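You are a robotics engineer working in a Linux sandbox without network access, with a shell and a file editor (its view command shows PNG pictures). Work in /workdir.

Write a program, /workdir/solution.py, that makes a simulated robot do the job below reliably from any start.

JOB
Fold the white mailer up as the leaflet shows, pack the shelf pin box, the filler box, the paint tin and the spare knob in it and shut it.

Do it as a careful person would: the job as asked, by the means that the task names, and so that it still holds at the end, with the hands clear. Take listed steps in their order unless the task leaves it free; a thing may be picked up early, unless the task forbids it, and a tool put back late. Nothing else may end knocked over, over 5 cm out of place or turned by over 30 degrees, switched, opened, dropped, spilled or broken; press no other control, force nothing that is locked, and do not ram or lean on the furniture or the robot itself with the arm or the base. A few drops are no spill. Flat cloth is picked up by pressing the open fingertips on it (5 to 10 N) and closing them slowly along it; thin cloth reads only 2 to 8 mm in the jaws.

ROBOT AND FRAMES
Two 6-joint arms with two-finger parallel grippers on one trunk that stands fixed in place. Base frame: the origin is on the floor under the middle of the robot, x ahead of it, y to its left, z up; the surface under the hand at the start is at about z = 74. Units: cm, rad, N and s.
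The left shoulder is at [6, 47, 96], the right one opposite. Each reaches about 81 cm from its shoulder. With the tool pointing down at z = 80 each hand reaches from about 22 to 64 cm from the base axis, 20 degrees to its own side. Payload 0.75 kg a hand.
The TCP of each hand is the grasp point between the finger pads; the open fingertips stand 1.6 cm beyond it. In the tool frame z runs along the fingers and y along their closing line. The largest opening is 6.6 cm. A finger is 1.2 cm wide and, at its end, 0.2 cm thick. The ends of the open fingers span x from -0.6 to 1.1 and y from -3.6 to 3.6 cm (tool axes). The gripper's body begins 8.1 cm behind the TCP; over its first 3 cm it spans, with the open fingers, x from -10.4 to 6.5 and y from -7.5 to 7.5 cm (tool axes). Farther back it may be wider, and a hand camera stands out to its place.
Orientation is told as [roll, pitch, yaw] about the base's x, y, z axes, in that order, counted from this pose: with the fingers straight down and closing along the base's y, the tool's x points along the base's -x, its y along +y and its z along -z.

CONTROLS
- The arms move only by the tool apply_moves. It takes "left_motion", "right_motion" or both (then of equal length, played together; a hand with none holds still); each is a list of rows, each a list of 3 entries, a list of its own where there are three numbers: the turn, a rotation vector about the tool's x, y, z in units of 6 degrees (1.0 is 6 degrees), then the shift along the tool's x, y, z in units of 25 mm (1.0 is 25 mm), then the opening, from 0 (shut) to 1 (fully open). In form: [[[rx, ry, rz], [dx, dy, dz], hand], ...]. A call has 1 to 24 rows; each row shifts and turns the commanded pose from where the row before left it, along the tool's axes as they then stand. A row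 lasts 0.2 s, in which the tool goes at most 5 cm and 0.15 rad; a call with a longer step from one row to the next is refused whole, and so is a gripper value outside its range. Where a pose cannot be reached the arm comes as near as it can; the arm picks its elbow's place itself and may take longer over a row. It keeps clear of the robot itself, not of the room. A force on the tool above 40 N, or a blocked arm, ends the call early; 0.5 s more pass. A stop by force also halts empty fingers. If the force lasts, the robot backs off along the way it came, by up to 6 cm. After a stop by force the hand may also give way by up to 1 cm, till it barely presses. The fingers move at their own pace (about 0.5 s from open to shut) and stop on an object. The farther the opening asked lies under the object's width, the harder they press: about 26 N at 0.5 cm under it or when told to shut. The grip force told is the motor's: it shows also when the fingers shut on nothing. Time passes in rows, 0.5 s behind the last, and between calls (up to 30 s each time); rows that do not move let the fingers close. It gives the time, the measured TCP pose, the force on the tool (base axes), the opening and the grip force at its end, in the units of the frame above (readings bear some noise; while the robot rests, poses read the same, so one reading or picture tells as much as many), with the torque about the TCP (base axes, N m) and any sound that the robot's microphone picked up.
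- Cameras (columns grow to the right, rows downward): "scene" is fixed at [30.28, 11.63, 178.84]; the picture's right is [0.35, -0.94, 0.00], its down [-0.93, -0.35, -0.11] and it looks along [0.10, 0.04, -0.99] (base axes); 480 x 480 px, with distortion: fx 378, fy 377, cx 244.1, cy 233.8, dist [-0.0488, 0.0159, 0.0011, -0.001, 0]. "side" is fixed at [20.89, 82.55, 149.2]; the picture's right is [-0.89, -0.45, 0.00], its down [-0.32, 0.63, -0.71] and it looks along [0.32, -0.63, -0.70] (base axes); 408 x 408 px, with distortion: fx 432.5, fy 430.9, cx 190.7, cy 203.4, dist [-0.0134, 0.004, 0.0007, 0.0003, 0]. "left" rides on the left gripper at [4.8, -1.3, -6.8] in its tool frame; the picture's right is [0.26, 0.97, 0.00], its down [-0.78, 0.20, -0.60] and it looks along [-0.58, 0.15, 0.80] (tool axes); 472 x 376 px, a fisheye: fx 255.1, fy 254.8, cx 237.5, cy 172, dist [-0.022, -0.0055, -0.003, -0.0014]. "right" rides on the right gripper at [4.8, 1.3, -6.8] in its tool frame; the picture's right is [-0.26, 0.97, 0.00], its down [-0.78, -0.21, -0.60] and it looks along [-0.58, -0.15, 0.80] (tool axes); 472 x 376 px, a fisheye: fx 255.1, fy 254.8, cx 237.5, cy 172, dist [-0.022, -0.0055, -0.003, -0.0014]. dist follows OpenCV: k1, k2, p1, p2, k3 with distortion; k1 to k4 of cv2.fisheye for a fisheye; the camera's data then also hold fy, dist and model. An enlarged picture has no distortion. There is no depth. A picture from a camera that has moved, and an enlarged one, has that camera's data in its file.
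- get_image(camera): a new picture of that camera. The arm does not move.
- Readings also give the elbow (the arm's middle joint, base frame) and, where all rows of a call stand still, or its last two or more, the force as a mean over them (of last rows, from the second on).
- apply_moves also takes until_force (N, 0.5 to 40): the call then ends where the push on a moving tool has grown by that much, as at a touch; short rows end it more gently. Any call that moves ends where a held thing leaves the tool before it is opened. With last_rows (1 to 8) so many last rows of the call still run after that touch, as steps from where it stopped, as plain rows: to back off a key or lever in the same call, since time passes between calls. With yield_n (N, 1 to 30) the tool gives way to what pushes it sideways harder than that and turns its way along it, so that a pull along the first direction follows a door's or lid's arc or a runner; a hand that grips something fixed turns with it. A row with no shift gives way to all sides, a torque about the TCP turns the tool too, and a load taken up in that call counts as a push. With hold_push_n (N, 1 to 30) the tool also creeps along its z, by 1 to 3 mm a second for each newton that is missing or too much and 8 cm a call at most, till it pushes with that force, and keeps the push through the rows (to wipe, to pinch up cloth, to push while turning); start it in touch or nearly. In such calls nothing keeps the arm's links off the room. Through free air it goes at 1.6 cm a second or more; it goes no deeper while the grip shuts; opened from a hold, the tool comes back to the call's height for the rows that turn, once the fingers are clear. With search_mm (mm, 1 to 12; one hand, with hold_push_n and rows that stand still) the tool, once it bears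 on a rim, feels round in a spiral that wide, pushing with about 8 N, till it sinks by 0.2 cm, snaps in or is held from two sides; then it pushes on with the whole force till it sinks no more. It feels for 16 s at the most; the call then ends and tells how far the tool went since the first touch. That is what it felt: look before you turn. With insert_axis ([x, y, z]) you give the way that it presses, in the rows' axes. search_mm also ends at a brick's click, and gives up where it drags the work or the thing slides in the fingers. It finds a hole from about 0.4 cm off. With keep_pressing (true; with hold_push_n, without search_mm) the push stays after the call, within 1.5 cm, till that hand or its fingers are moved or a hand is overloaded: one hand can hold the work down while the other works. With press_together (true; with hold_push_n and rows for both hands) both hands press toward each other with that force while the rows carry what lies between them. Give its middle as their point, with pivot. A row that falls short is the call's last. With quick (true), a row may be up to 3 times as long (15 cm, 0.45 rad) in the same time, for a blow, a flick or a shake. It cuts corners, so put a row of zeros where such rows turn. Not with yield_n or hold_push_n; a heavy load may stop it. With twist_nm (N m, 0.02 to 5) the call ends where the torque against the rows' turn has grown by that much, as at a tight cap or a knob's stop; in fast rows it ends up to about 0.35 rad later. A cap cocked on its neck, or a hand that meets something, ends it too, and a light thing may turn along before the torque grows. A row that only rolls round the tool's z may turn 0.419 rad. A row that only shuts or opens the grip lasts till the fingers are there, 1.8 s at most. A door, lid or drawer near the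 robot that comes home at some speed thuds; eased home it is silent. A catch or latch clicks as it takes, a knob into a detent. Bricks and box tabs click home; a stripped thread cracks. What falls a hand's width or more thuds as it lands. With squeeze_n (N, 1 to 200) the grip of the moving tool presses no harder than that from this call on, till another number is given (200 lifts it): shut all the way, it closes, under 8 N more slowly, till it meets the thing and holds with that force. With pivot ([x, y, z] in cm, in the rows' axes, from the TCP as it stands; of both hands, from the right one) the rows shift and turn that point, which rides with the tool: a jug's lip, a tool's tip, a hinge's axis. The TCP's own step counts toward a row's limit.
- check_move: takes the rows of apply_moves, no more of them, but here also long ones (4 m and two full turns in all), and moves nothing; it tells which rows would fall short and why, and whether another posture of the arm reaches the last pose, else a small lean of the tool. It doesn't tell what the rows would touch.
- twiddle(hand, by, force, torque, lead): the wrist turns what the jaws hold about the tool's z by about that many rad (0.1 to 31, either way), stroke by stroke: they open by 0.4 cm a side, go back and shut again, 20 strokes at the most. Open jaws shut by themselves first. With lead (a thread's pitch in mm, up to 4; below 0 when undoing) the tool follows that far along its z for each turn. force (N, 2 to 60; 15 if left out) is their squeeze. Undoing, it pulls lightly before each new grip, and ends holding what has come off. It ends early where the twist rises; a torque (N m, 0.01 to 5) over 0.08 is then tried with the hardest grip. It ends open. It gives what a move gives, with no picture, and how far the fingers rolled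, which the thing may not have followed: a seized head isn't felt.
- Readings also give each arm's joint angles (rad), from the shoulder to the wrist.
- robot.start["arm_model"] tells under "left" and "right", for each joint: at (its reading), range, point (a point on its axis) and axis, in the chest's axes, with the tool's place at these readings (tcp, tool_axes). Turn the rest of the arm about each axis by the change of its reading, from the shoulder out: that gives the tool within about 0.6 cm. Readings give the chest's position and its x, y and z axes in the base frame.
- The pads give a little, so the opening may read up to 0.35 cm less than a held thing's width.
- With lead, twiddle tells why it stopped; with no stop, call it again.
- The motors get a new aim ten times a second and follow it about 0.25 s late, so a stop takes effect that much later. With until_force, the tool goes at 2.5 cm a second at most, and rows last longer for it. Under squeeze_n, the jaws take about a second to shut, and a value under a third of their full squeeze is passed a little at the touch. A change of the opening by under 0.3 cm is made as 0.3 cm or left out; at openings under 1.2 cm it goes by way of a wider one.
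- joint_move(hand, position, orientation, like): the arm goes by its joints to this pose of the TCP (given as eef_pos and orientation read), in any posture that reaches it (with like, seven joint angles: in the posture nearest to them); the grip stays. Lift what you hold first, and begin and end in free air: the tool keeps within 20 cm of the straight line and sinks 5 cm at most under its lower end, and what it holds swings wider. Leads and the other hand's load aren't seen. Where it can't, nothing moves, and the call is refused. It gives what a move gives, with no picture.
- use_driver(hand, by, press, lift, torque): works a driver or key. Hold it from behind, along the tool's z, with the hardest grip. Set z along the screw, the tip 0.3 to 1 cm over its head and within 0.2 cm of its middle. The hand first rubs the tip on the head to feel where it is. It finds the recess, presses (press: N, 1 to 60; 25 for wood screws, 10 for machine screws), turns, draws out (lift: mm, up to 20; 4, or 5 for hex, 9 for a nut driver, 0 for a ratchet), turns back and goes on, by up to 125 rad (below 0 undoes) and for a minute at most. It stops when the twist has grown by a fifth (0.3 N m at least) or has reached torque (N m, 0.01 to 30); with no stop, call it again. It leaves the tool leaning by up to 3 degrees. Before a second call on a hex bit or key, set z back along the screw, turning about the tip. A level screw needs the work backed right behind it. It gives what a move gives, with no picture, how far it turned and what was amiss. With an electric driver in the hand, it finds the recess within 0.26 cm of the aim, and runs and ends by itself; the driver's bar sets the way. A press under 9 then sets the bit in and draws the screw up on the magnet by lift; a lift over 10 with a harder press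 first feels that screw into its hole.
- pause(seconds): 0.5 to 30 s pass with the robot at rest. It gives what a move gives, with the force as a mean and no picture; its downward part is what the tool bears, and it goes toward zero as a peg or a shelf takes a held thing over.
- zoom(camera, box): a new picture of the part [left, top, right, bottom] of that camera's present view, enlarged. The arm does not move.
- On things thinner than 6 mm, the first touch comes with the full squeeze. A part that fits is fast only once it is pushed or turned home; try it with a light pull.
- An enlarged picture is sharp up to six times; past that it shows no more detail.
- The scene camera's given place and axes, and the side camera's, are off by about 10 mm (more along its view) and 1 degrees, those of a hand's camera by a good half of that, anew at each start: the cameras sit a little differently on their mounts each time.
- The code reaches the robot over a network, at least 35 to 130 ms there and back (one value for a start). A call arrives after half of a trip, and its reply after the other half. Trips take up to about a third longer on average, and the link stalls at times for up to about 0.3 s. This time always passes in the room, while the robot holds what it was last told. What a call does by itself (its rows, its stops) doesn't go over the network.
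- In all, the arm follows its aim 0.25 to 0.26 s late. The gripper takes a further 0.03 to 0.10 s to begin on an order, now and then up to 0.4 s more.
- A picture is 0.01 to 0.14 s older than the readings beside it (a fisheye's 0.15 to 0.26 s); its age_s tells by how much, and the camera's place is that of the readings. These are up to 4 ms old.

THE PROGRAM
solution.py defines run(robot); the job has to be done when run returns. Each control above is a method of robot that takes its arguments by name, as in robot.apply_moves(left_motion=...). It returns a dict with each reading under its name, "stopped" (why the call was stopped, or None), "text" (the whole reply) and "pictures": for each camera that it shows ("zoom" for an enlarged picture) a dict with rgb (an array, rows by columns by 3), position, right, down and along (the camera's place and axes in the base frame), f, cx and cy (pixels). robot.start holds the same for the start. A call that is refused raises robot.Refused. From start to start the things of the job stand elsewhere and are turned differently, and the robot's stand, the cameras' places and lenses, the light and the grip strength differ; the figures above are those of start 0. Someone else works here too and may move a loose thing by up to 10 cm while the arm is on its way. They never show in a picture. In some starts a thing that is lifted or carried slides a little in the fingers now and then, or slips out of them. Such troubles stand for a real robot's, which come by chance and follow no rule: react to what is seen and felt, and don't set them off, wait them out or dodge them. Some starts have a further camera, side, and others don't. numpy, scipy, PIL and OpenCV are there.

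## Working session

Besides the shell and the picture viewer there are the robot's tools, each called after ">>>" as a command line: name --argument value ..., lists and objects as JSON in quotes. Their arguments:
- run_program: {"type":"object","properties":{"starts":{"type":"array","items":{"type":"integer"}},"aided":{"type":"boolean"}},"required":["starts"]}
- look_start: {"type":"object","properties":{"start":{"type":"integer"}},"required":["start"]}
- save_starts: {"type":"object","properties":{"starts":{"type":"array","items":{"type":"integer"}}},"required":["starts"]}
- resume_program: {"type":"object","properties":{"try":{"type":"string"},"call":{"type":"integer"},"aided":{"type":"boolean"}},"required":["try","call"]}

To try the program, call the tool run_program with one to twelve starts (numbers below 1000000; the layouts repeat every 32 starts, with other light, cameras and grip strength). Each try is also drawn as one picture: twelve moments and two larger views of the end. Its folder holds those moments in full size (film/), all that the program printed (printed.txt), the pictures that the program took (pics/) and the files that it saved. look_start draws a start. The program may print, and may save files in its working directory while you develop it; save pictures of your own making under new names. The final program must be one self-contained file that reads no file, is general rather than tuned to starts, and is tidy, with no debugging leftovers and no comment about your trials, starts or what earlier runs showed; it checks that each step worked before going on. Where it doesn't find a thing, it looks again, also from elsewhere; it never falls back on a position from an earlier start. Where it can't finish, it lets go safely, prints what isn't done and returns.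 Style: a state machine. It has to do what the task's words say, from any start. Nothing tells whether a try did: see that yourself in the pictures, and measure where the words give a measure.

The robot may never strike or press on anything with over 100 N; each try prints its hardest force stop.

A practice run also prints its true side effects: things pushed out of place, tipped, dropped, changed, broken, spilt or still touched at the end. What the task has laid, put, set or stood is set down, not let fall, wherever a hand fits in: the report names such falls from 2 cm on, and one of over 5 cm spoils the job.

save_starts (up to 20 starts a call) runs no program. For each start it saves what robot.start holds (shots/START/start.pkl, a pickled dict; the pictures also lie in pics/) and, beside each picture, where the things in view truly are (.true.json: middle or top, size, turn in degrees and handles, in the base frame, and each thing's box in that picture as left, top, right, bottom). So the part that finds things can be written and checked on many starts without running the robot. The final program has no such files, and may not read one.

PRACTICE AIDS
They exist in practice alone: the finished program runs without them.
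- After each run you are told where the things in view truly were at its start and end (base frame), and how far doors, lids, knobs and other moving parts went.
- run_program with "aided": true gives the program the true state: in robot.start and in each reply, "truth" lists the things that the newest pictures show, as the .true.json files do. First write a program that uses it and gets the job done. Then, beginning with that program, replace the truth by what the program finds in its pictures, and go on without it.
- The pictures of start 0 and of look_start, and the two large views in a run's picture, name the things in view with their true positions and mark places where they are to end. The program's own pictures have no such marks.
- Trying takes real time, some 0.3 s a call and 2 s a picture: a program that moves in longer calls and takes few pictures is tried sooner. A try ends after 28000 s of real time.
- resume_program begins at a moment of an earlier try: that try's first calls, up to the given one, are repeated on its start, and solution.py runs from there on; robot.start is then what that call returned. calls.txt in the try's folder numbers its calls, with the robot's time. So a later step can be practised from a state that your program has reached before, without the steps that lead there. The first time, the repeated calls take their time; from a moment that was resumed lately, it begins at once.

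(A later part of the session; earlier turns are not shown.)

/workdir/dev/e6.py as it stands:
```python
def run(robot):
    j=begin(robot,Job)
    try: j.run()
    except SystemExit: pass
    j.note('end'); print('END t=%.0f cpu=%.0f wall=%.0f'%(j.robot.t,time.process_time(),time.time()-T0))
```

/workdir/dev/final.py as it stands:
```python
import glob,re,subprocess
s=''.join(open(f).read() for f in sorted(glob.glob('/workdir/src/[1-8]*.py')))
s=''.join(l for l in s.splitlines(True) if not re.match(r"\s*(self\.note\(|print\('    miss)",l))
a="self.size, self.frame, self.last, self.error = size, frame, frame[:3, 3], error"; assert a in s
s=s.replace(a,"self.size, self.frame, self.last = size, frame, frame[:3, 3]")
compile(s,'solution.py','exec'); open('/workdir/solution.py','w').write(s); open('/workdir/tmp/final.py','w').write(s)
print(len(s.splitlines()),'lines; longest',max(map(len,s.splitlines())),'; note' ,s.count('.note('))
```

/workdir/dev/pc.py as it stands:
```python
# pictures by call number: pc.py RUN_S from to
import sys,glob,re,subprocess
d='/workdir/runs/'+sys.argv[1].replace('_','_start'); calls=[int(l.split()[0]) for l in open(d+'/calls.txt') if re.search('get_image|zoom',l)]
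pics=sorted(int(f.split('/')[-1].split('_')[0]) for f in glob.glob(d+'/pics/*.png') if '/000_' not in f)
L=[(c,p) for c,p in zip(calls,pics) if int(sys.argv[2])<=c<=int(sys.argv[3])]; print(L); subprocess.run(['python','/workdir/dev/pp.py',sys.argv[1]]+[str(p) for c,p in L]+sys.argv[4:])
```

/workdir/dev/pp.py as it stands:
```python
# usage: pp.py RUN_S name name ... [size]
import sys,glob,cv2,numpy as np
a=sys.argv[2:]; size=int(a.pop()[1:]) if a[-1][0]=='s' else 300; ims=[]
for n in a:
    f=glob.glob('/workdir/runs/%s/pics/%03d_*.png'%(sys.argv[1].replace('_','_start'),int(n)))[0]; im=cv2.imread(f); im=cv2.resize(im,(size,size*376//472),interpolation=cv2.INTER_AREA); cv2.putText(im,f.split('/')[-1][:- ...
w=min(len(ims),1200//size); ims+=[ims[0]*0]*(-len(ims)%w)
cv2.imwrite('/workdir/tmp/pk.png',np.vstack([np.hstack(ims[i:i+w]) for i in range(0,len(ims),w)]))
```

View /workdir/tmp/pk.png

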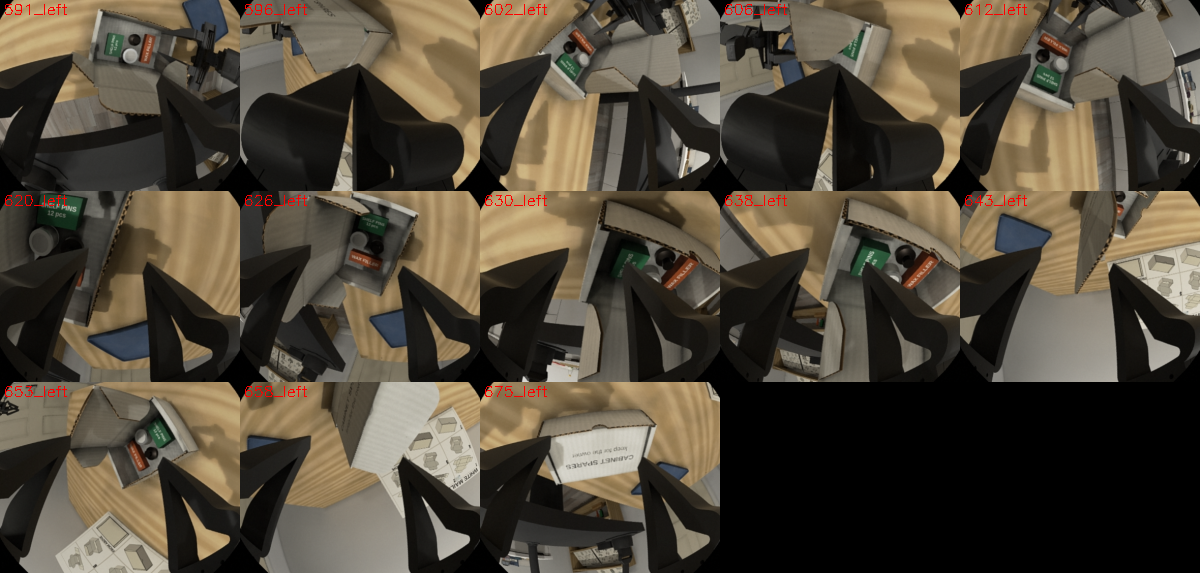

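```bash
cd /workdir && cat src/70_fold.py
```

```text
# ---------------------------------------------------------------- folding

class Folder(Hands):

    def pry_strokes(self, angles, ears):
        """One fingertip presses behind a crease while the other lifts the ear's edge off the table."""
        strokes, leans = [], (0, 0, 10, 20, 30, 40)
        for name in ears:
            panel = PANELS[name]
            heel = np.array([7.44 * panel.out[0], 7.8 * np.sign(panel.crease[1]), 2 * HALF + .07])
            flat = about(heel, -2.8 * DEG * panel.axis) @ aimed(heel + panel.out * OPEN / 2, -EZ, panel.out)
            shapes = [{**angles, name: lean} for lean in leans]
            for T in both_ways(flat):
                poses = [shift(z=3 * (k == 0)) @ about(heel, panel.axis * lean * DEG) @ T for k, lean in enumerate(leans)]
                strokes.append(Stroke(poses, OPEN, shapes, (name, panel.parent), name=name, rests=[heel, heel + 7 * panel.out]))
        return strokes

    def best_pry(self, ears):
        """How to lift one of these ears or, while the mailer offers no grip, any ear that will give one."""
        angles = self.box.angles
        if self.handles(angles):
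            return self.choose(self.pry_strokes(angles, [ear for ear in ears if angles[ear] > 3] or ears))
        strokes = self.fitting(self.pry_strokes(angles, [ear for ear in EARS if max(angles[ear], angles[PANELS[ear].parent]) < RAISED]))
        strokes = sorted(self.possible(strokes, self.box.frame, 0), key=lambda stroke: (angles[stroke.name] < 3, stroke.name not in ears))
        for least, stroke in itertools.product((.12, 0, -.5), strokes):
            if self.handles({**angles, stroke.name: RAISED + 2}, least):
                return stroke
        raise Trouble('no ear is within reach')

    def land(self, arm, T, out):
        """Sets the fingertips down with a firm push, again until they stand where they should."""
        for _ in range(3):
            self.trace(arm, [shift(z=1.2) @ T], push=0)
            self.trace(arm, [T], push=7, speed=.3)
            arm.follow([arm.aim], push=np.clip(arm.push + .6 * (20 - arm.force[2]), 0, 12))
            servo = wrap(arm.links() - arm.aim)
            self.look(arm)
            miss = gap_between(T, self.box.hand(arm))
            print('    miss out %.2f along %.2f z %.2f tilt %.1f F %s push %.0f' % (miss[:3] @ out, miss[:3] @ np.cross(out, EZ), miss[2], miss[3:] @ np.cross(out, EZ) / DEG, arm.force.round(), arm.push))
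            if -.35 < miss[:3] @ out < .85 and np.linalg.norm(miss[:2]) < 1.1 and miss[2] < .17:
                return
            arm.bias += .3 * servo

    def pry(self, stroke):
        arm, panel, box = self.left, PANELS[stroke.name], self.box
        before = box.angles[stroke.name]
        self.reach(arm, stroke)
        self.land(arm, stroke.poses[1], panel.out)
        arm.leaning = True
        arm.jaws(2.6, 12, 5)
        T = arm.aimed_pose()
        heel = apply(T, [[0, -arm.gap / 2 * np.sign(stroke.poses[1, :3, 1] @ panel.out), 0]])[0]
        axis = box.frame[:3, :3] @ panel.axis
        arm.trace([shift(z=.15 * np.sin(a)) @ about(heel, axis * a) @ T for a in np.r_[2, np.linspace(6, 38, 7)] * DEG])
        arm.wait(2)
        self.note('lifted', snap=False)
        arm.relax()
        T = arm.aimed_pose()
        arm.trace([shift(z=z) @ T for z in (.5, 1, 1.5)] + [shift(z=3) @ T @ shift(z=-2)], [2.6, 2.6, OPEN, OPEN])
        box.disturb(1, 4)
        box.expect({stroke.name: max(before + 6, 12)}, 9)
        self.look(arm)

    def bend_strokes(self, angles, name, grips, names, there, back, rest, gap, **details):
        """Pinches a panel, takes creases through the angles there and eases them back to where they will rest."""
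        there, back = through(names, there), through(names, there[-1:] + back)
        return [pinch_stroke(angles, name, way, there + back, gap, peak=2 + len(there), rest=dict(zip(names, rest)), **details)
                for grip in grips for way in both_ways(grip)]

    def bend(self, stroke, push=8):
        arm = self.left
        self.pinch(arm, stroke)
        self.note('pinched', snap=False)
        self.trace(arm, stroke.poses[2:stroke.peak], 0, push=push)
        arm.wait(6)
        self.note('peak')
        self.trace(arm, stroke.poses[stroke.peak:], 0, push=push / 2)
        self.let_go(arm, stroke.gaps[0])
        self.check(arm, 12, 1, 6)

    def wall_strokes(self, angles, wall, n, top=151):
        """Stands a wall up by its raised ear: first half way, then well past upright, with the ear flattened."""
        ear, sx, sy = wall + ' ear ' + n, SIGN[n], PANELS[wall].out[1]
        now, raised = angles[wall], angles[ear]
        if now < 30:
            grips = [on_panel(ear, (sx * 11.3, sy * 8.5), slanted(sx, sy, slant)) for slant in (60, 70)]
            return self.bend_strokes(angles, ear, grips, [wall, ear], [(now, 52), (now + 10, 54), (70, 54)], [(38, 40)], (41, 31), 5.8)
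        steep = wall == 'front' and angles['back'] < 30
        ways = [(10.2, 9.3, 0), (10.2, 9.3, 15), (10.8, 9.4, 30)] if steep else [(11.2, 9.4, 40), (11.8, 9.1, 40), (11.4, 9.3, 50)]
        there = [(max(now, 48), min(raised, 14)), (max(now, 65) + 5, 5), (max(now + 10, 92), 2), (126, 0), (top, -16)]
        grips = [on_panel(ear, (sx * x, sy * y), slanted(sx, sy, slant)) for x, y, slant in ways]
        return self.bend_strokes(angles, ear, grips, [wall, ear], there, [(126, 0), (88, 3)], (sprung_back(top - 4), 3), 5)

    def holds(self, angles, n):
        """How the right hand can hold the mailer at the end opposite to side n: by the closed side, the ears or the flap."""
        sx, far = -SIGN[n], 'outer ' + OPPOSITE[n]
        if far in self.box.locked:
            turns = [leaning(lean, 90 - 90 * sx + aside, 0) for aside in (0, -20 * sx) for lean in (70, 58)]
            return np.array([pose(R, (sx * 8.49, -2, 6.1) - R @ FLANK) for R in turns])
        if max(angles[far], angles['outer ' + n]) > 10:
            turns = [leaning(lean, 90 - 90 * sx, 0) for lean in (66, 72)]
            return np.array([pose(R, (sx * 8.49, 0, 6.1) - R @ FLANK) for R in turns])
        return np.array([pose(leaning(lean, 90 - 90 * sx + aside, 0), (sx * x, 0, 2 * HALF + .5 * np.sin(lean * DEG)))
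                         for x in (12.5, 18.5) for lean in (20, 33, 45) for aside in (0, -25, 25)])

    def ear_strokes(self, angles, wall, n):
        """Pushes an ear round, well past square."""
        ear, sx, sy = wall + ' ear ' + n, SIGN[n], PANELS[wall].out[1]
        now = angles[wall]
        path = through([ear, wall], [(angles[ear], now), (angles[ear] + 25, now + 4), (110, now + 2), (153, now - 2)], 9)
        shapes, turned = [{**angles, **step} for step in path], np.array([step[ear] for step in path])
        ways = ([((20, -90), (32, 10), 180), ((30, -50), (32, 10), -45), ((40, -50), (32, 10), 135)] if wall == 'front' else
                [((48, azimuth), (35, -65), roll) for azimuth in (-30, -15) for roll in (-45, 45)])
        return [push_stroke(ear, (sx * 12.2, sy * 7.3), shapes, turning(first, last, roll, sx, turned / 153),
                            max((turned < 80).sum() - 1, 0), rest={ear: 88, wall: now - 4}, holds=self.holds(angles, n))
                for first, last, roll in ways]

    def sweep(self, stroke):
        arm = self.left
        self.reach(arm, stroke)
        self.trace(arm, stroke.poses[:stroke.peak], 0, speed=1.5)
        arm.wait(5)
        self.note('peak')
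        self.trace(arm, stroke.poses[stroke.peak:], 0)
        self.check(arm, 15, 1, 5)

    def tilt_strokes(self, angles, n):
        """Tips the mailer by its front wall onto a side's flap, which the table then creases."""
        sx, outer, strokes = SIGN[n], PANELS['outer ' + n], []
        path = through(['front'], [(angles['front'],), (91,)], 8)
        tilts = np.r_[np.zeros(len(path)), np.linspace(7, 50, 7), np.linspace(43, 0, 7)] * DEG
        for slant in (0, -20):
            for grip in both_ways(on_panel('front', (sx * 3, -8.8), slanted(sx, -1, slant))):
                stroke = pinch_stroke(angles, 'front', grip, path + path[-1:] * 14, 4, peak=len(path) + 9,
                                      rest={'outer ' + n: 23, 'front': 84})
                stroke.poses[2:] = np.array([about(outer.crease, -outer.axis * tilt) for tilt in tilts]) @ stroke.poses[2:]
                strokes.append(stroke)
        return strokes

    def side_turns(self, n, turned):
        """For both ways round of the hand: where along the side it works, and its turns as the side's creases add up."""
        return [(y, [spin(0, np.interp(now, (110, 160), (0, aslant)) * DEG)
                     @ leaning(np.interp(now, (105, 175), (38, 0)), 90 - 90 * SIGN[n], roll * SIGN[n]) for now in turned])
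                for roll, y, aslant in ((-90, -1.9, 0), (90, -3.2, 15))]

    def side_stroke(self, n, poses, gaps, shapes, peak):
        return Stroke(poses, gaps, shapes, side_names(n) + ['front ear ' + n, 'back ear ' + n], name='inner ' + n,
                      holds=self.holds(shapes[0], n), peak=peak)

    def roll_strokes(self, angles, n):
        """The inner finger wipes the wall's top over the ears and takes the inner wall down; the outer one backs it."""
        sx, names = SIGN[n], side_names(n)
        angles = {**angles, 'front': 90, 'back': 89}
        outer = angles[names[0]]
        rise = through(names + ['at'], [(outer, 0, 0, 19.5), (max(outer, 55), 4, 4, 18.6), (90, 8, 8, 17.8)], 5)
        path = rise + through(names + ['at'], [(90, 8, 8, 17.8), (90, 88, 14, 18), (90, 90, 55, 18.6), (90, 90, 74, 18.9)], 5)[1:]
        shapes, turned, strokes = [{**angles, **step} for step in path], [sum(step[name] for name in names) for step in path], []
        for y, turns in self.side_turns(n, turned):
            poses, gaps = [], []
            for shape, R, now in zip(shapes, turns, turned):
                T = bearing(names[2], (sx * shape['at'], y), shape, R)
                gaps.append(np.clip(np.interp(now, (140, 168, 195, 225), (7.6, 11.7, 11.3, 9.05)) - sx * T[0, 3], 0, OPEN))
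                poses.append(T @ shift(y=gaps[-1] / 2 * np.sign(sx * R[0, 1])))
            strokes.append(self.side_stroke(n, [shift(3.5 * sx, 0, 2) @ poses[0], shift(x=1.5 * sx) @ poses[0], *poses],
                                            [0, 0] + gaps, [angles] * 2 + shapes, 2 + len(rise)))
        return strokes

    def reroll_strokes(self, angles, n):
        """A side that has sprung open again is stood up by the outer finger before the inner one takes it down."""
        sx, names = SIGN[n], side_names(n)
        path = through(names + ['turned', 'x', 'z', 'gap'],
                       [(50, 48, 30, 105, 20, 3.8, OPEN), (50, 48, 50, 105, 11.8, 3.6, 6.4), (90, 48, 40, 112, 9.1, 4.6, 5.4),
                        (90, 62, 40, 130, 9.1, 4.6, 4.9), (90, 80, 40, 153, 9.1, 4.1, 4.2), (90, 90, 50, 168, 9.1, 3.4, 3.4),
                        (90, 90, 74, 175, 9.05, 2.7, 2.5)], 5)
        strokes, shapes, gaps = [], [{**angles, 'front': 90, 'back': 89, **step} for step in path], [step['gap'] for step in path]
        for y, turns in self.side_turns(n, [step['turned'] for step in path]):
            poses = [pose(R, (sx * step['x'], y, step['z'])) @ shift(y=-step['gap'] / 2 * np.sign(sx * R[0, 1])) for step, R in zip(path, turns)]
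            strokes.append(self.side_stroke(n, poses, gaps, shapes, 2))
        return strokes

    def square_walls(self, stroke, n):
        """The holding hand draws the walls upright by side n's ears; it sits down anew where these have slipped away."""
        box, slack = self.box, None
        for _ in range(8):
            self.look(self.left)
            if box.angles['front'] > 86 and 85.5 < box.angles['back'] < 89.5:
                return
            now = ear_tops(box.angles, n)[1] - self.right.grip
            if slack is not None and now > slack + .6:
                self.hold(stroke)
                slack = None
            else:
                slack = now if slack is None else slack
                self.draw_walls(n, {wall: min(goal, box.angles[wall] + 9) for wall, goal in (('front', 89.5), ('back', 87.5))})
        raise Trouble('the walls do not stand upright')

    def roll(self, stroke):
        arm, box, n = self.left, self.box, stroke.name[-1]
        self.release()
        self.travel(arm, box.frame @ shift(stroke.poses[-1, 0, 3] * .7, -1, 13) @ stroke.poses[-1], OPEN, stroke.wrist)
        self.look(arm)
        self.hold(stroke)
        if box.locked:
            self.look(arm, level=False)
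        else:
            self.square_walls(stroke, OPPOSITE[n])
        self.travel(arm, box.frame @ stroke.poses[0], stroke.gaps[0], stroke.wrist)
        arm.clicks = self.right.clicks = 0
        self.undertake({'outer ' + n: 50, 'front': 84, 'back': 80})
        self.trace(arm, stroke.poses[:stroke.peak], stroke.gaps[:stroke.peak], speed=.7)
        self.note('risen')
        self.under_way = [closed_side(n)] + [dict(zip(side_names(n), (51, 49, inner)), front=84, back=80) for inner in (3, 60)]
        self.trace(arm, stroke.poses[stroke.peak:], stroke.gaps[stroke.peak:], speed=.7)
        self.note('roll 90/90')
        self.click(stroke)

    def clicked(self):
        return self.left.clicks + self.right.clicks > 1

    def click(self, stroke):
        """Squeezes the inner wall's foot against the outer wall, so that its tabs slide over the slots, and pushes them in.

        Where they will not go, the holding hand eases the front and back walls out, and then in.
        """
        arm, box, n = self.left, self.box, stroke.name[-1]
        sx, y, held = SIGN[n], stroke.poses[-1, 1, 3], self.right.grip
        R = spin(1, -3 * sx * DEG) @ stroke.poses[-1, :3, :3]
        for height, squeeze, ease in ((1, 7, 0), (.7, 7, 0), (1, 11, .5), (.7, 11, .2), (1, 11, -.4), (.4, 7, 0)):
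            if ease and not box.locked:
                self.right.jaws(min(OPEN, held + ease))
            self.trace(arm, [pose(R, (sx * 7.5, y, height))], 3.4, push=0, speed=.4)
            self.trace(arm, [pose(R, (sx * 8.5, y, height + .1))], .9, speed=.15, squeeze_n=40)
            arm.jaws(0, 40, 6)
            self.note('squeezed')
            arm.jaws(0, squeeze, 4)
            self.trace(arm, [pose(R, (sx * 8.5, y, height - .4))], push=12, speed=.1)
            self.note('pushed', snap=False)
            if self.clicked():
                box.lock(closed_side(n))
                self.under_way = []
                break
        self.let_go(arm, 3, 7)
        self.release()
        self.check(arm, 10, hidden=['top ' + n, 'front ear ' + n, 'back ear ' + n])
```

```bash
cd /workdir && wc -l runs/088_start94/calls.txt; python dev/pc.py 088_94 370 520 s200
```

```text
615 runs/088_start94/calls.txt
[(381, 431), (396, 446), (406, 457), (414, 465), (421, 472), (425, 476), (439, 491), (448, 500), (458, 511), (471, 524), (481, 535), (491, 545), (499, 553), (509, 564), (514, 569), (520, 575)]
```

View /workdir/tmp/pk.png

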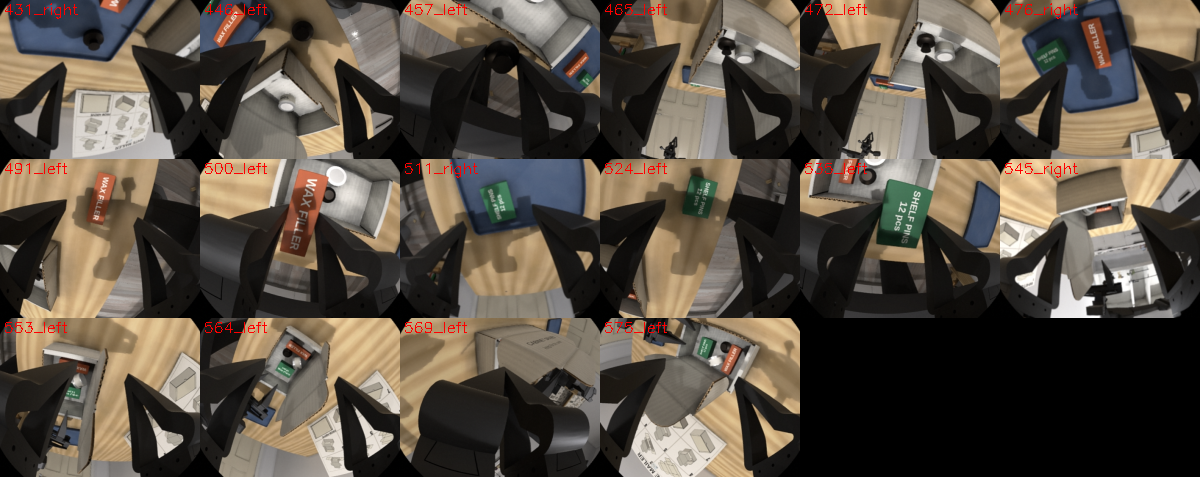

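```bash
cd /workdir && python dev/pc.py 088_94 515 615 s320
```

```text
[(520, 575), (527, 583), (535, 591), (540, 596), (549, 605), (559, 616), (563, 620), (569, 626), (576, 634), (583, 641), (587, 645), (597, 655), (602, 660), (614, 673)]
```

View /workdir/tmp/pk.png

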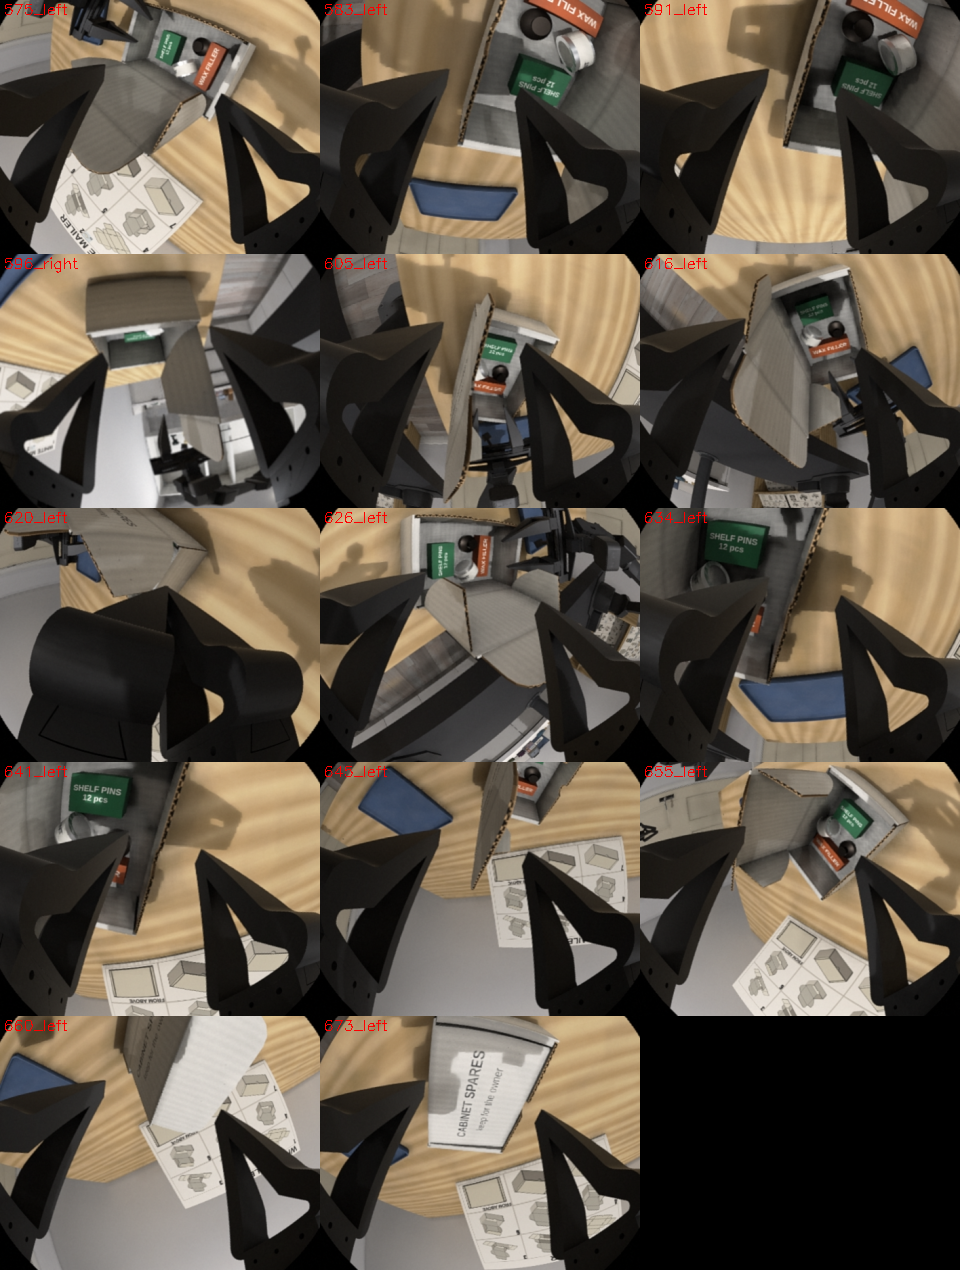

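```bash
cd /workdir && cat dev/fz.sh; grep -n "eef_pos" dev/fake.py; cat tmp/fz.log | cut -c1-260 | head -20
```

```text
# usage: fz.sh FROM TO | fz.sh "list"
cd /workdir; export OMP_NUM_THREADS=1; cat src/[1-8]*.py > tmp/core.py; cat tmp/core.py dev/hook.py dev/e6.py > tmp/fuzzed.py
(if [ -n "$2" ]; then seq $1 $2; else echo $1 | tr ' ' '\n'; fi) | xargs -P2 -I{} sh -c 'SOL=/workdir/tmp/fuzzed.py FUZZ={} TROUBLES=${TR:-8} WD=/workdir/tmp/d{} python dev/fake.py $(({}%32)) > tmp/o{}.txt 2>&1; if grep -q "Giving\|Trouble.*: [^m]" tmp/d{}/log.txt || ! grep -q "FAKE ok" tmp/o{}.txt; then echo {} $(grep -v "FAKE limit\|FAKE ok" tmp/o{}.txt | tail -1 | cut -c1-150) drags $(grep -c "^drag" tmp/d{}/log.txt) $(grep -h "Troub\|Giving\|END" tmp/d{}/log.txt | grep -v moved | sed "s/Trouble while//; s/Not done.*//" | uniq -c | cut -c1-110); else rm -r tmp/d{} tmp/o{}.txt; fi'
echo done
17:        s.p={h:np.array(s.start[h+'_eef_pos']) for h in('left','right')}; s.R={h:L.rpy(s.start[h+'_orientation']) for h in s.p}; s.n=0
21:            s.st[h+'_eef_pos']=list(s.p[h]); s.st[h+'_orientation']=list(L.to_rpy(s.R[h])); q=L.ik(h,s.p[h],s.R[h])
634 drags 8 1 turning the ears in: the hand does not fit in 1 at fitting < choose < turn_ears < step Trouble 1 END t=635 cpu=26 wall=49
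638 drags 9 1 folding the tuck flap: the mailer offers no grip 1 at bring < choose < fold_tuck < step Trouble 1 folding the tuck flap: the mailer offers no grip 1 at bring < choose < fold_tuck < step Trouble 1 END t=657 cpu=28 wall=42
655 drags 10 1 standing the front and back walls up: no ear is within reach 1 at best_pry < stand_walls < step Trouble 1 standing the front and back walls up: no ear is within reach 1 at best_pry < stand_walls < step Trouble 1 standing the front and back walls
670 drags 10 1 folding the tuck flap: the mailer offers no grip 1 at bring < choose < fold_tuck < step Trouble 1 END t=660 cpu=26 wall=38
done
```

```bash
cd /workdir && TR=0 sh dev/fz.sh 704 719; python dev/final.py
```

```text
706 drags 0 1 at survey_ < find < step Trouble 1 Giving up after dev limit. 1 END t=4 cpu=1 wall=0
done
2544 lines; longest 148 ; note 0
```

```bash
cd /workdir && cat tmp/d706/log.txt | cut -c1-200; grep -n "def survey_" -A14 dev/hook.py dev/e6.py | cut -c1-220
```

```text
STATE prepare t=0 n=0 cpu=0 wall=0
STATE find t=1 n=8 cpu=1 wall=0
Trouble while finding the mailer: moved out of sight
   at survey_ < find < step Trouble
Giving up after dev limit. Not done: finding the mailer; standing the front and back walls up; turning the ears in; closing the sides; packing the things; folding the lid's wings; folding the tuck fla
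END t=4 cpu=1 wall=0
dev/hook.py:141:def survey_(j,*a):
dev/hook.py-142-    r=j.robot
dev/hook.py-143-    if not r.fake: print(' survey'); return _survey(j,*a)
dev/hook.py-144-    if j.room is None:
dev/hook.py-145-        if j.setbacks<int(os.environ.get('BLIND',0)) or FZ and FZ.random()<.2: raise Trouble('moved out of sight')
dev/hook.py-146-        P=j.cams['scene']; v=TopView(P,camera_pose(P)); flat=dict.fromkeys(NAMES[1:],0.); t=r.r.home; sp=v.find(v.only(v.white),faces(flat),t,6,t[2]+np.arange(-5,6,5)*DEG)[0]
dev/hook.py-147-        j.room=Room(TopView(P,shift(*(t-sp)[:2])@camera_pose(P)),t,flat); j.box.x[:3]=r.spot()
dev/hook.py-148-        if FZ:
dev/hook.py-149-            j.room.front+=FZ.normal()*.7; j.room.place_tray(j.room.tray+FZ.normal(size=3)*[.5,.5,.03])
dev/hook.py-150-            for _ in range(200*(FZ.random()<.7)):
dev/hook.py-151-                t=FZ.uniform([34,19,-np.pi],[51,45,np.pi]); p=apply(on_table(t),card(flat))
dev/hook.py-152-                if j.room.margin(flat,on_table(t))>0 and p[:,0].min()>j.room.front+1: j.box.x[:3]=t; break
dev/hook.py-153-            print('HOME',j.box.spot/[1,1,DEG])
dev/hook.py-154-    j.park(j.right); j.overview(j.left)
dev/hook.py-155-Hands.survey=survey_
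```

>>> run_program --starts '[84,101,102,103,104,105,106,107,108,109,110,111]'

```text
start 84: the program ran to its end; ended at 1380 s after 722 calls; force stops 1, the hardest at 40 N; side effects: sp knob was dropped, not set down; spare knob was let fall 8 cm into its place; picture: runs/089_start84/film.png
truly, at the start (base frame, cm): white mailer middle [45.7, 27.2, 74.1], turned -71.0 degrees; shelf pin box middle [40.0, -13.8, 75.4], turned 101.0 degrees; white mailer inside top [46.1, 27.3, 74.3], turned -71.0 degrees; filler box middle [39.8, -6.0, 75.3], turned -176.0 degrees; paint tin middle [49.5, -12.6, 75.5], turned 97.0 degrees; spare knob middle [48.9, -5.1, 75.5], turned 97.0 degrees; shallow blue tray middle [44.2, -9.5, 74.7], turned 97.0 degrees; white mailer right front ear middle [41.6, 14.2, 74.1], turned to -0.0 degrees (shut 90.0, open 0.0); white mailer front wall middle [37.9, 24.4, 74.1], turned to 0.0 degrees (shut 90.0, open 0.0); white mailer right outer wall middle [49.6, 16.1, 74.1], turned to -0.0 degrees (shut 90.0, open 0.0); white mailer right wall top middle [50.6, 13.0, 74.1], turned to 0.0 degrees (shut 90.0, open 0.0); white mailer left front ear middle [34.4, 34.7, 74.1], turned to -0.0 degrees (shut 90.0, open 0.0); white mailer right inner wall middle [51.7, 10.0, 74.1], turned to 0.0 degrees (shut 90.0, open 0.0); white mailer left outer wall middle [41.9, 38.3, 74.1], turned to -0.0 degrees (shut 90.0, open 0.0); white mailer right back ear middle [57.0, 19.6, 74.1], turned to 0.0 degrees (shut 90.0, open 0.0); white mailer back wall middle [53.6, 29.9, 74.1], turned to -0.0 degrees (shut 90.0, open 0.0)
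truly, at the end (base frame, cm): white mailer middle [45.6, 14.4, 74.1], turned 139.0 degrees; shelf pin box middle [43.0, 16.9, 75.3], turned 50.0 degrees; white mailer inside top [45.4, 14.1, 74.3], turned 139.0 degrees; filler box middle [48.7, 11.4, 75.2], turned -131.0 degrees; paint tin middle [44.6, 11.8, 75.4], turned -170.0 degrees; spare knob middle [47.1, 14.6, 75.4], turned -32.0 degrees; white mailer right wall top middle [39.2, 20.0, 79.9], turned to 92.8 degrees (shut 90.0, open 0.0); white mailer right front ear middle [41.2, 22.3, 76.9], turned to 89.5 degrees (shut 90.0, open 0.0); white mailer right outer wall middle [38.9, 20.2, 77.1], turned to 89.5 degrees (shut 90.0, open 0.0); white mailer right lid wing middle [39.9, 19.4, 77.6], turned to 93.4 degrees (shut 90.0, open 0.0); white mailer right inner wall middle [39.5, 19.8, 77.1], turned to 86.4 degrees (shut 90.0, open 0.0); white mailer right back ear middle [37.2, 17.8, 76.9], turned to 89.5 degrees (shut 90.0, open 0.0); white mailer front wall middle [49.2, 18.6, 77.0], turned to 89.1 degrees (shut 90.0, open 0.0); white mailer tuck flap middle [49.0, 18.3, 76.9], turned to 88.3 degrees (shut 90.0, open 0.0); white mailer lid middle [45.6, 14.4, 79.7], turned to 91.2 degrees (shut 90.0, open 0.0)
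truly, parts that move: white mailer right front ear turns from 90 (shut) to 0 (open) degrees: -0 at the start, -9.2 to 156.4 on the way, 89.5 at the end; white mailer front wall turns from 90 (shut) to 0 (open) degrees: 0 at the start, -0.1 to 139.5 on the way, 89.1 at the end; white mailer right outer wall turns from 90 (shut) to 0 (open) degrees: -0 at the start, -0 to 90.5 on the way, 89.5 at the end; white mailer right wall top turns from 90 (shut) to 0 (open) degrees: 0 at the start, -0.2 to 99.5 on the way, 92.8 at the end; white mailer left front ear turns from 90 (shut) to 0 (open) degrees: -0 at the start, -8 to 154 on the way, 89.5 at the end; white mailer right inner wall turns from 90 (shut) to 0 (open) degrees: 0 at the start, -0.1 to 100.3 on the way, 86.4 at the end; white mailer left outer wall turns from 90 (shut) to 0 (open) degrees: -0 at the start, -0.1 to 90.4 on the way, 89.5 at the end; white mailer right back ear turns from 90 (shut) to 0 (open) degrees: 0 at the start, -4.9 to 154.3 on the way, 89.5 at the end
Trouble while closing the sides: stopped in row 2 (left hand): the force on the tool passed its limit at 40 N (the readings are from after the stop); the commanded pose is now the measured one
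Trouble while packing the things: stopped in row 4 (left hand): the held thing left the tool; the commanded pose is now the measured one
Trouble while folding the tuck flap: the mailer is not where it was expected
The mailer is folded, packed and shut.

start 101: the program ran to its end; ended at 1193 s after 608 calls; force stops 0; side effects: none; picture: runs/089_start101/film.png
truly, at the start (base frame, cm): white mailer middle [36.3, 36.9, 74.1], turned -117.0 degrees; shelf pin box middle [45.0, -5.2, 75.4], turned -148.0 degrees; white mailer inside top [36.6, 36.7, 74.3], turned -117.0 degrees; filler box middle [37.8, -8.1, 75.3], turned -65.0 degrees; paint tin middle [40.5, 3.3, 75.5], turned -152.0 degrees; spare knob middle [33.7, 0.1, 75.5], turned -152.0 degrees; shallow blue tray middle [39.5, -2.7, 74.7], turned -152.0 degrees; white mailer left outer wall middle [41.6, 47.4, 74.1], turned to -0.0 degrees (shut 90.0, open 0.0); white mailer back wall middle [43.7, 33.1, 74.1], turned to -0.0 degrees (shut 90.0, open 0.0); white mailer left back ear middle [48.4, 42.9, 74.1], turned to 0.0 degrees (shut 90.0, open 0.0); white mailer left wall top middle [43.0, 50.3, 74.1], turned to 0.0 degrees (shut 90.0, open 0.0); white mailer front wall middle [28.9, 40.6, 74.1], turned to 0.0 degrees (shut 90.0, open 0.0); white mailer left front ear middle [33.9, 50.3, 74.1], turned to -0.0 degrees (shut 90.0, open 0.0); white mailer left inner wall middle [44.4, 53.1, 74.1], turned to 0.0 degrees (shut 90.0, open 0.0); white mailer left lid wing middle [55.4, 38.2, 74.1], turned to 0.0 degrees (shut 90.0, open 0.0); white mailer lid middle [51.0, 29.5, 74.1], turned to -0.0 degrees (shut 90.0, open 0.0)
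truly, at the end (base frame, cm): white mailer middle [44.8, 23.5, 74.1], turned 140.0 degrees; shelf pin box middle [41.9, 25.7, 75.3], turned 51.0 degrees; white mailer inside top [44.5, 23.2, 74.3], turned 140.0 degrees; filler box middle [47.7, 20.2, 75.2], turned -131.0 degrees; paint tin middle [43.4, 21.1, 75.4], turned 104.0 degrees; spare knob middle [45.9, 23.6, 75.4], turned 158.0 degrees; white mailer right wall top middle [38.3, 29.0, 79.9], turned to 94.7 degrees (shut 90.0, open 0.0); white mailer right front ear middle [40.3, 31.4, 76.9], turned to 89.5 degrees (shut 90.0, open 0.0); white mailer right outer wall middle [38.0, 29.2, 77.1], turned to 89.6 degrees (shut 90.0, open 0.0); white mailer right lid wing middle [39.0, 28.3, 77.6], turned to 96.4 degrees (shut 90.0, open 0.0); white mailer right inner wall middle [38.6, 28.8, 77.0], turned to 84.6 degrees (shut 90.0, open 0.0); white mailer right back ear middle [36.4, 26.7, 76.9], turned to 89.5 degrees (shut 90.0, open 0.0); white mailer lid middle [44.8, 23.5, 79.7], turned to 91.2 degrees (shut 90.0, open 0.0); white mailer front wall middle [48.3, 27.7, 77.0], turned to 89.1 degrees (shut 90.0, open 0.0); white mailer tuck flap middle [48.1, 27.5, 76.9], turned to 88.4 degrees (shut 90.0, open 0.0); white mailer back wall middle [41.4, 19.4, 77.1], turned to 91.3 degrees (shut 90.0, open 0.0)
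truly, parts that move: white mailer left outer wall turns from 90 (shut) to 0 (open) degrees: -0 at the start, -0 to 90.4 on the way, 89.5 at the end; white mailer back wall turns from 90 (shut) to 0 (open) degrees: -0 at the start, -0.3 to 137.8 on the way, 91.3 at the end; white mailer left back ear turns from 90 (shut) to 0 (open) degrees: 0 at the start, -1.4 to 149.7 on the way, 89.5 at the end; white mailer left wall top turns from 90 (shut) to 0 (open) degrees: 0 at the start, -0.1 to 99.4 on the way, 94 at the end; white mailer front wall turns from 90 (shut) to 0 (open) degrees: 0 at the start, 0 to 139.1 on the way, 89.1 at the end; white mailer left front ear turns from 90 (shut) to 0 (open) degrees: -0 at the start, -6.3 to 155.2 on the way, 89.5 at the end; white mailer left inner wall turns from 90 (shut) to 0 (open) degrees: 0 at the start, 0 to 110.7 on the way, 85.2 at the end; white mailer left lid wing turns from 90 (shut) to 0 (open) degrees: 0 at the start, 0 to 158 on the way, 92.3 at the end
The mailer is folded, packed and shut.

start 102: the program ran to its end; ended at 1281 s after 661 calls; force stops 0; side effects: none; picture: runs/089_start102/film.png
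truly, at the start (base frame, cm): white mailer middle [43.3, 39.6, 74.1], turned -79.0 degrees; shelf pin box middle [44.0, 0.3, 75.4], turned -28.0 degrees; white mailer inside top [43.7, 39.7, 74.3], turned -79.0 degrees; filler box middle [50.1, -4.4, 75.3], turned 55.0 degrees; paint tin middle [38.9, -7.8, 75.5], turned -32.0 degrees; spare knob middle [45.1, -12.1, 75.5], turned -32.0 degrees; white mailer front wall middle [35.2, 38.0, 74.1], turned to 0.0 degrees (shut 90.0, open 0.0); white mailer left outer wall middle [41.1, 51.1, 74.1], turned to -0.0 degrees (shut 90.0, open 0.0); white mailer back wall middle [51.5, 41.2, 74.1], turned to -0.0 degrees (shut 90.0, open 0.0); white mailer left front ear middle [33.2, 48.7, 74.1], turned to -0.0 degrees (shut 90.0, open 0.0); shallow blue tray middle [44.6, -5.7, 74.7], turned -32.0 degrees; white mailer left wall top middle [40.5, 54.3, 74.1], turned to 0.0 degrees (shut 90.0, open 0.0); white mailer left back ear middle [49.3, 51.8, 74.1], turned to 0.0 degrees (shut 90.0, open 0.0); white mailer right outer wall middle [45.5, 28.1, 74.1], turned to -0.0 degrees (shut 90.0, open 0.0); white mailer left inner wall middle [39.9, 57.4, 74.1], turned to 0.0 degrees (shut 90.0, open 0.0); white mailer right front ear middle [37.3, 27.4, 74.1], turned to -0.0 degrees (shut 90.0, open 0.0)
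truly, at the end (base frame, cm): white mailer middle [40.5, 21.3, 74.1], turned 148.0 degrees; shelf pin box middle [37.5, 23.1, 75.3], turned -121.0 degrees; white mailer inside top [40.3, 21.0, 74.3], turned 148.0 degrees; filler box middle [44.2, 18.8, 75.2], turned 59.0 degrees; paint tin middle [39.6, 18.5, 75.4], turned -49.0 degrees; spare knob middle [41.8, 21.0, 75.4], turned 47.0 degrees; white mailer right wall top middle [33.3, 25.8, 79.9], turned to 91.4 degrees (shut 90.0, open 0.0); white mailer right front ear middle [34.9, 28.4, 76.9], turned to 89.5 degrees (shut 90.0, open 0.0); white mailer right lid wing middle [34.0, 25.3, 77.6], turned to 92.3 degrees (shut 90.0, open 0.0); white mailer right outer wall middle [33.0, 26.0, 77.1], turned to 89.5 degrees (shut 90.0, open 0.0); white mailer right inner wall middle [33.6, 25.6, 77.1], turned to 87.9 degrees (shut 90.0, open 0.0); white mailer front wall middle [43.4, 25.9, 77.0], turned to 89.1 degrees (shut 90.0, open 0.0); white mailer tuck flap middle [43.2, 25.7, 76.9], turned to 88.3 degrees (shut 90.0, open 0.0); white mailer lid middle [40.5, 21.3, 79.7], turned to 91.2 degrees (shut 90.0, open 0.0); white mailer right back ear middle [31.7, 23.3, 76.9], turned to 89.5 degrees (shut 90.0, open 0.0); white mailer left wall top middle [47.7, 16.8, 79.9], turned to 94.1 degrees (shut 90.0, open 0.0)
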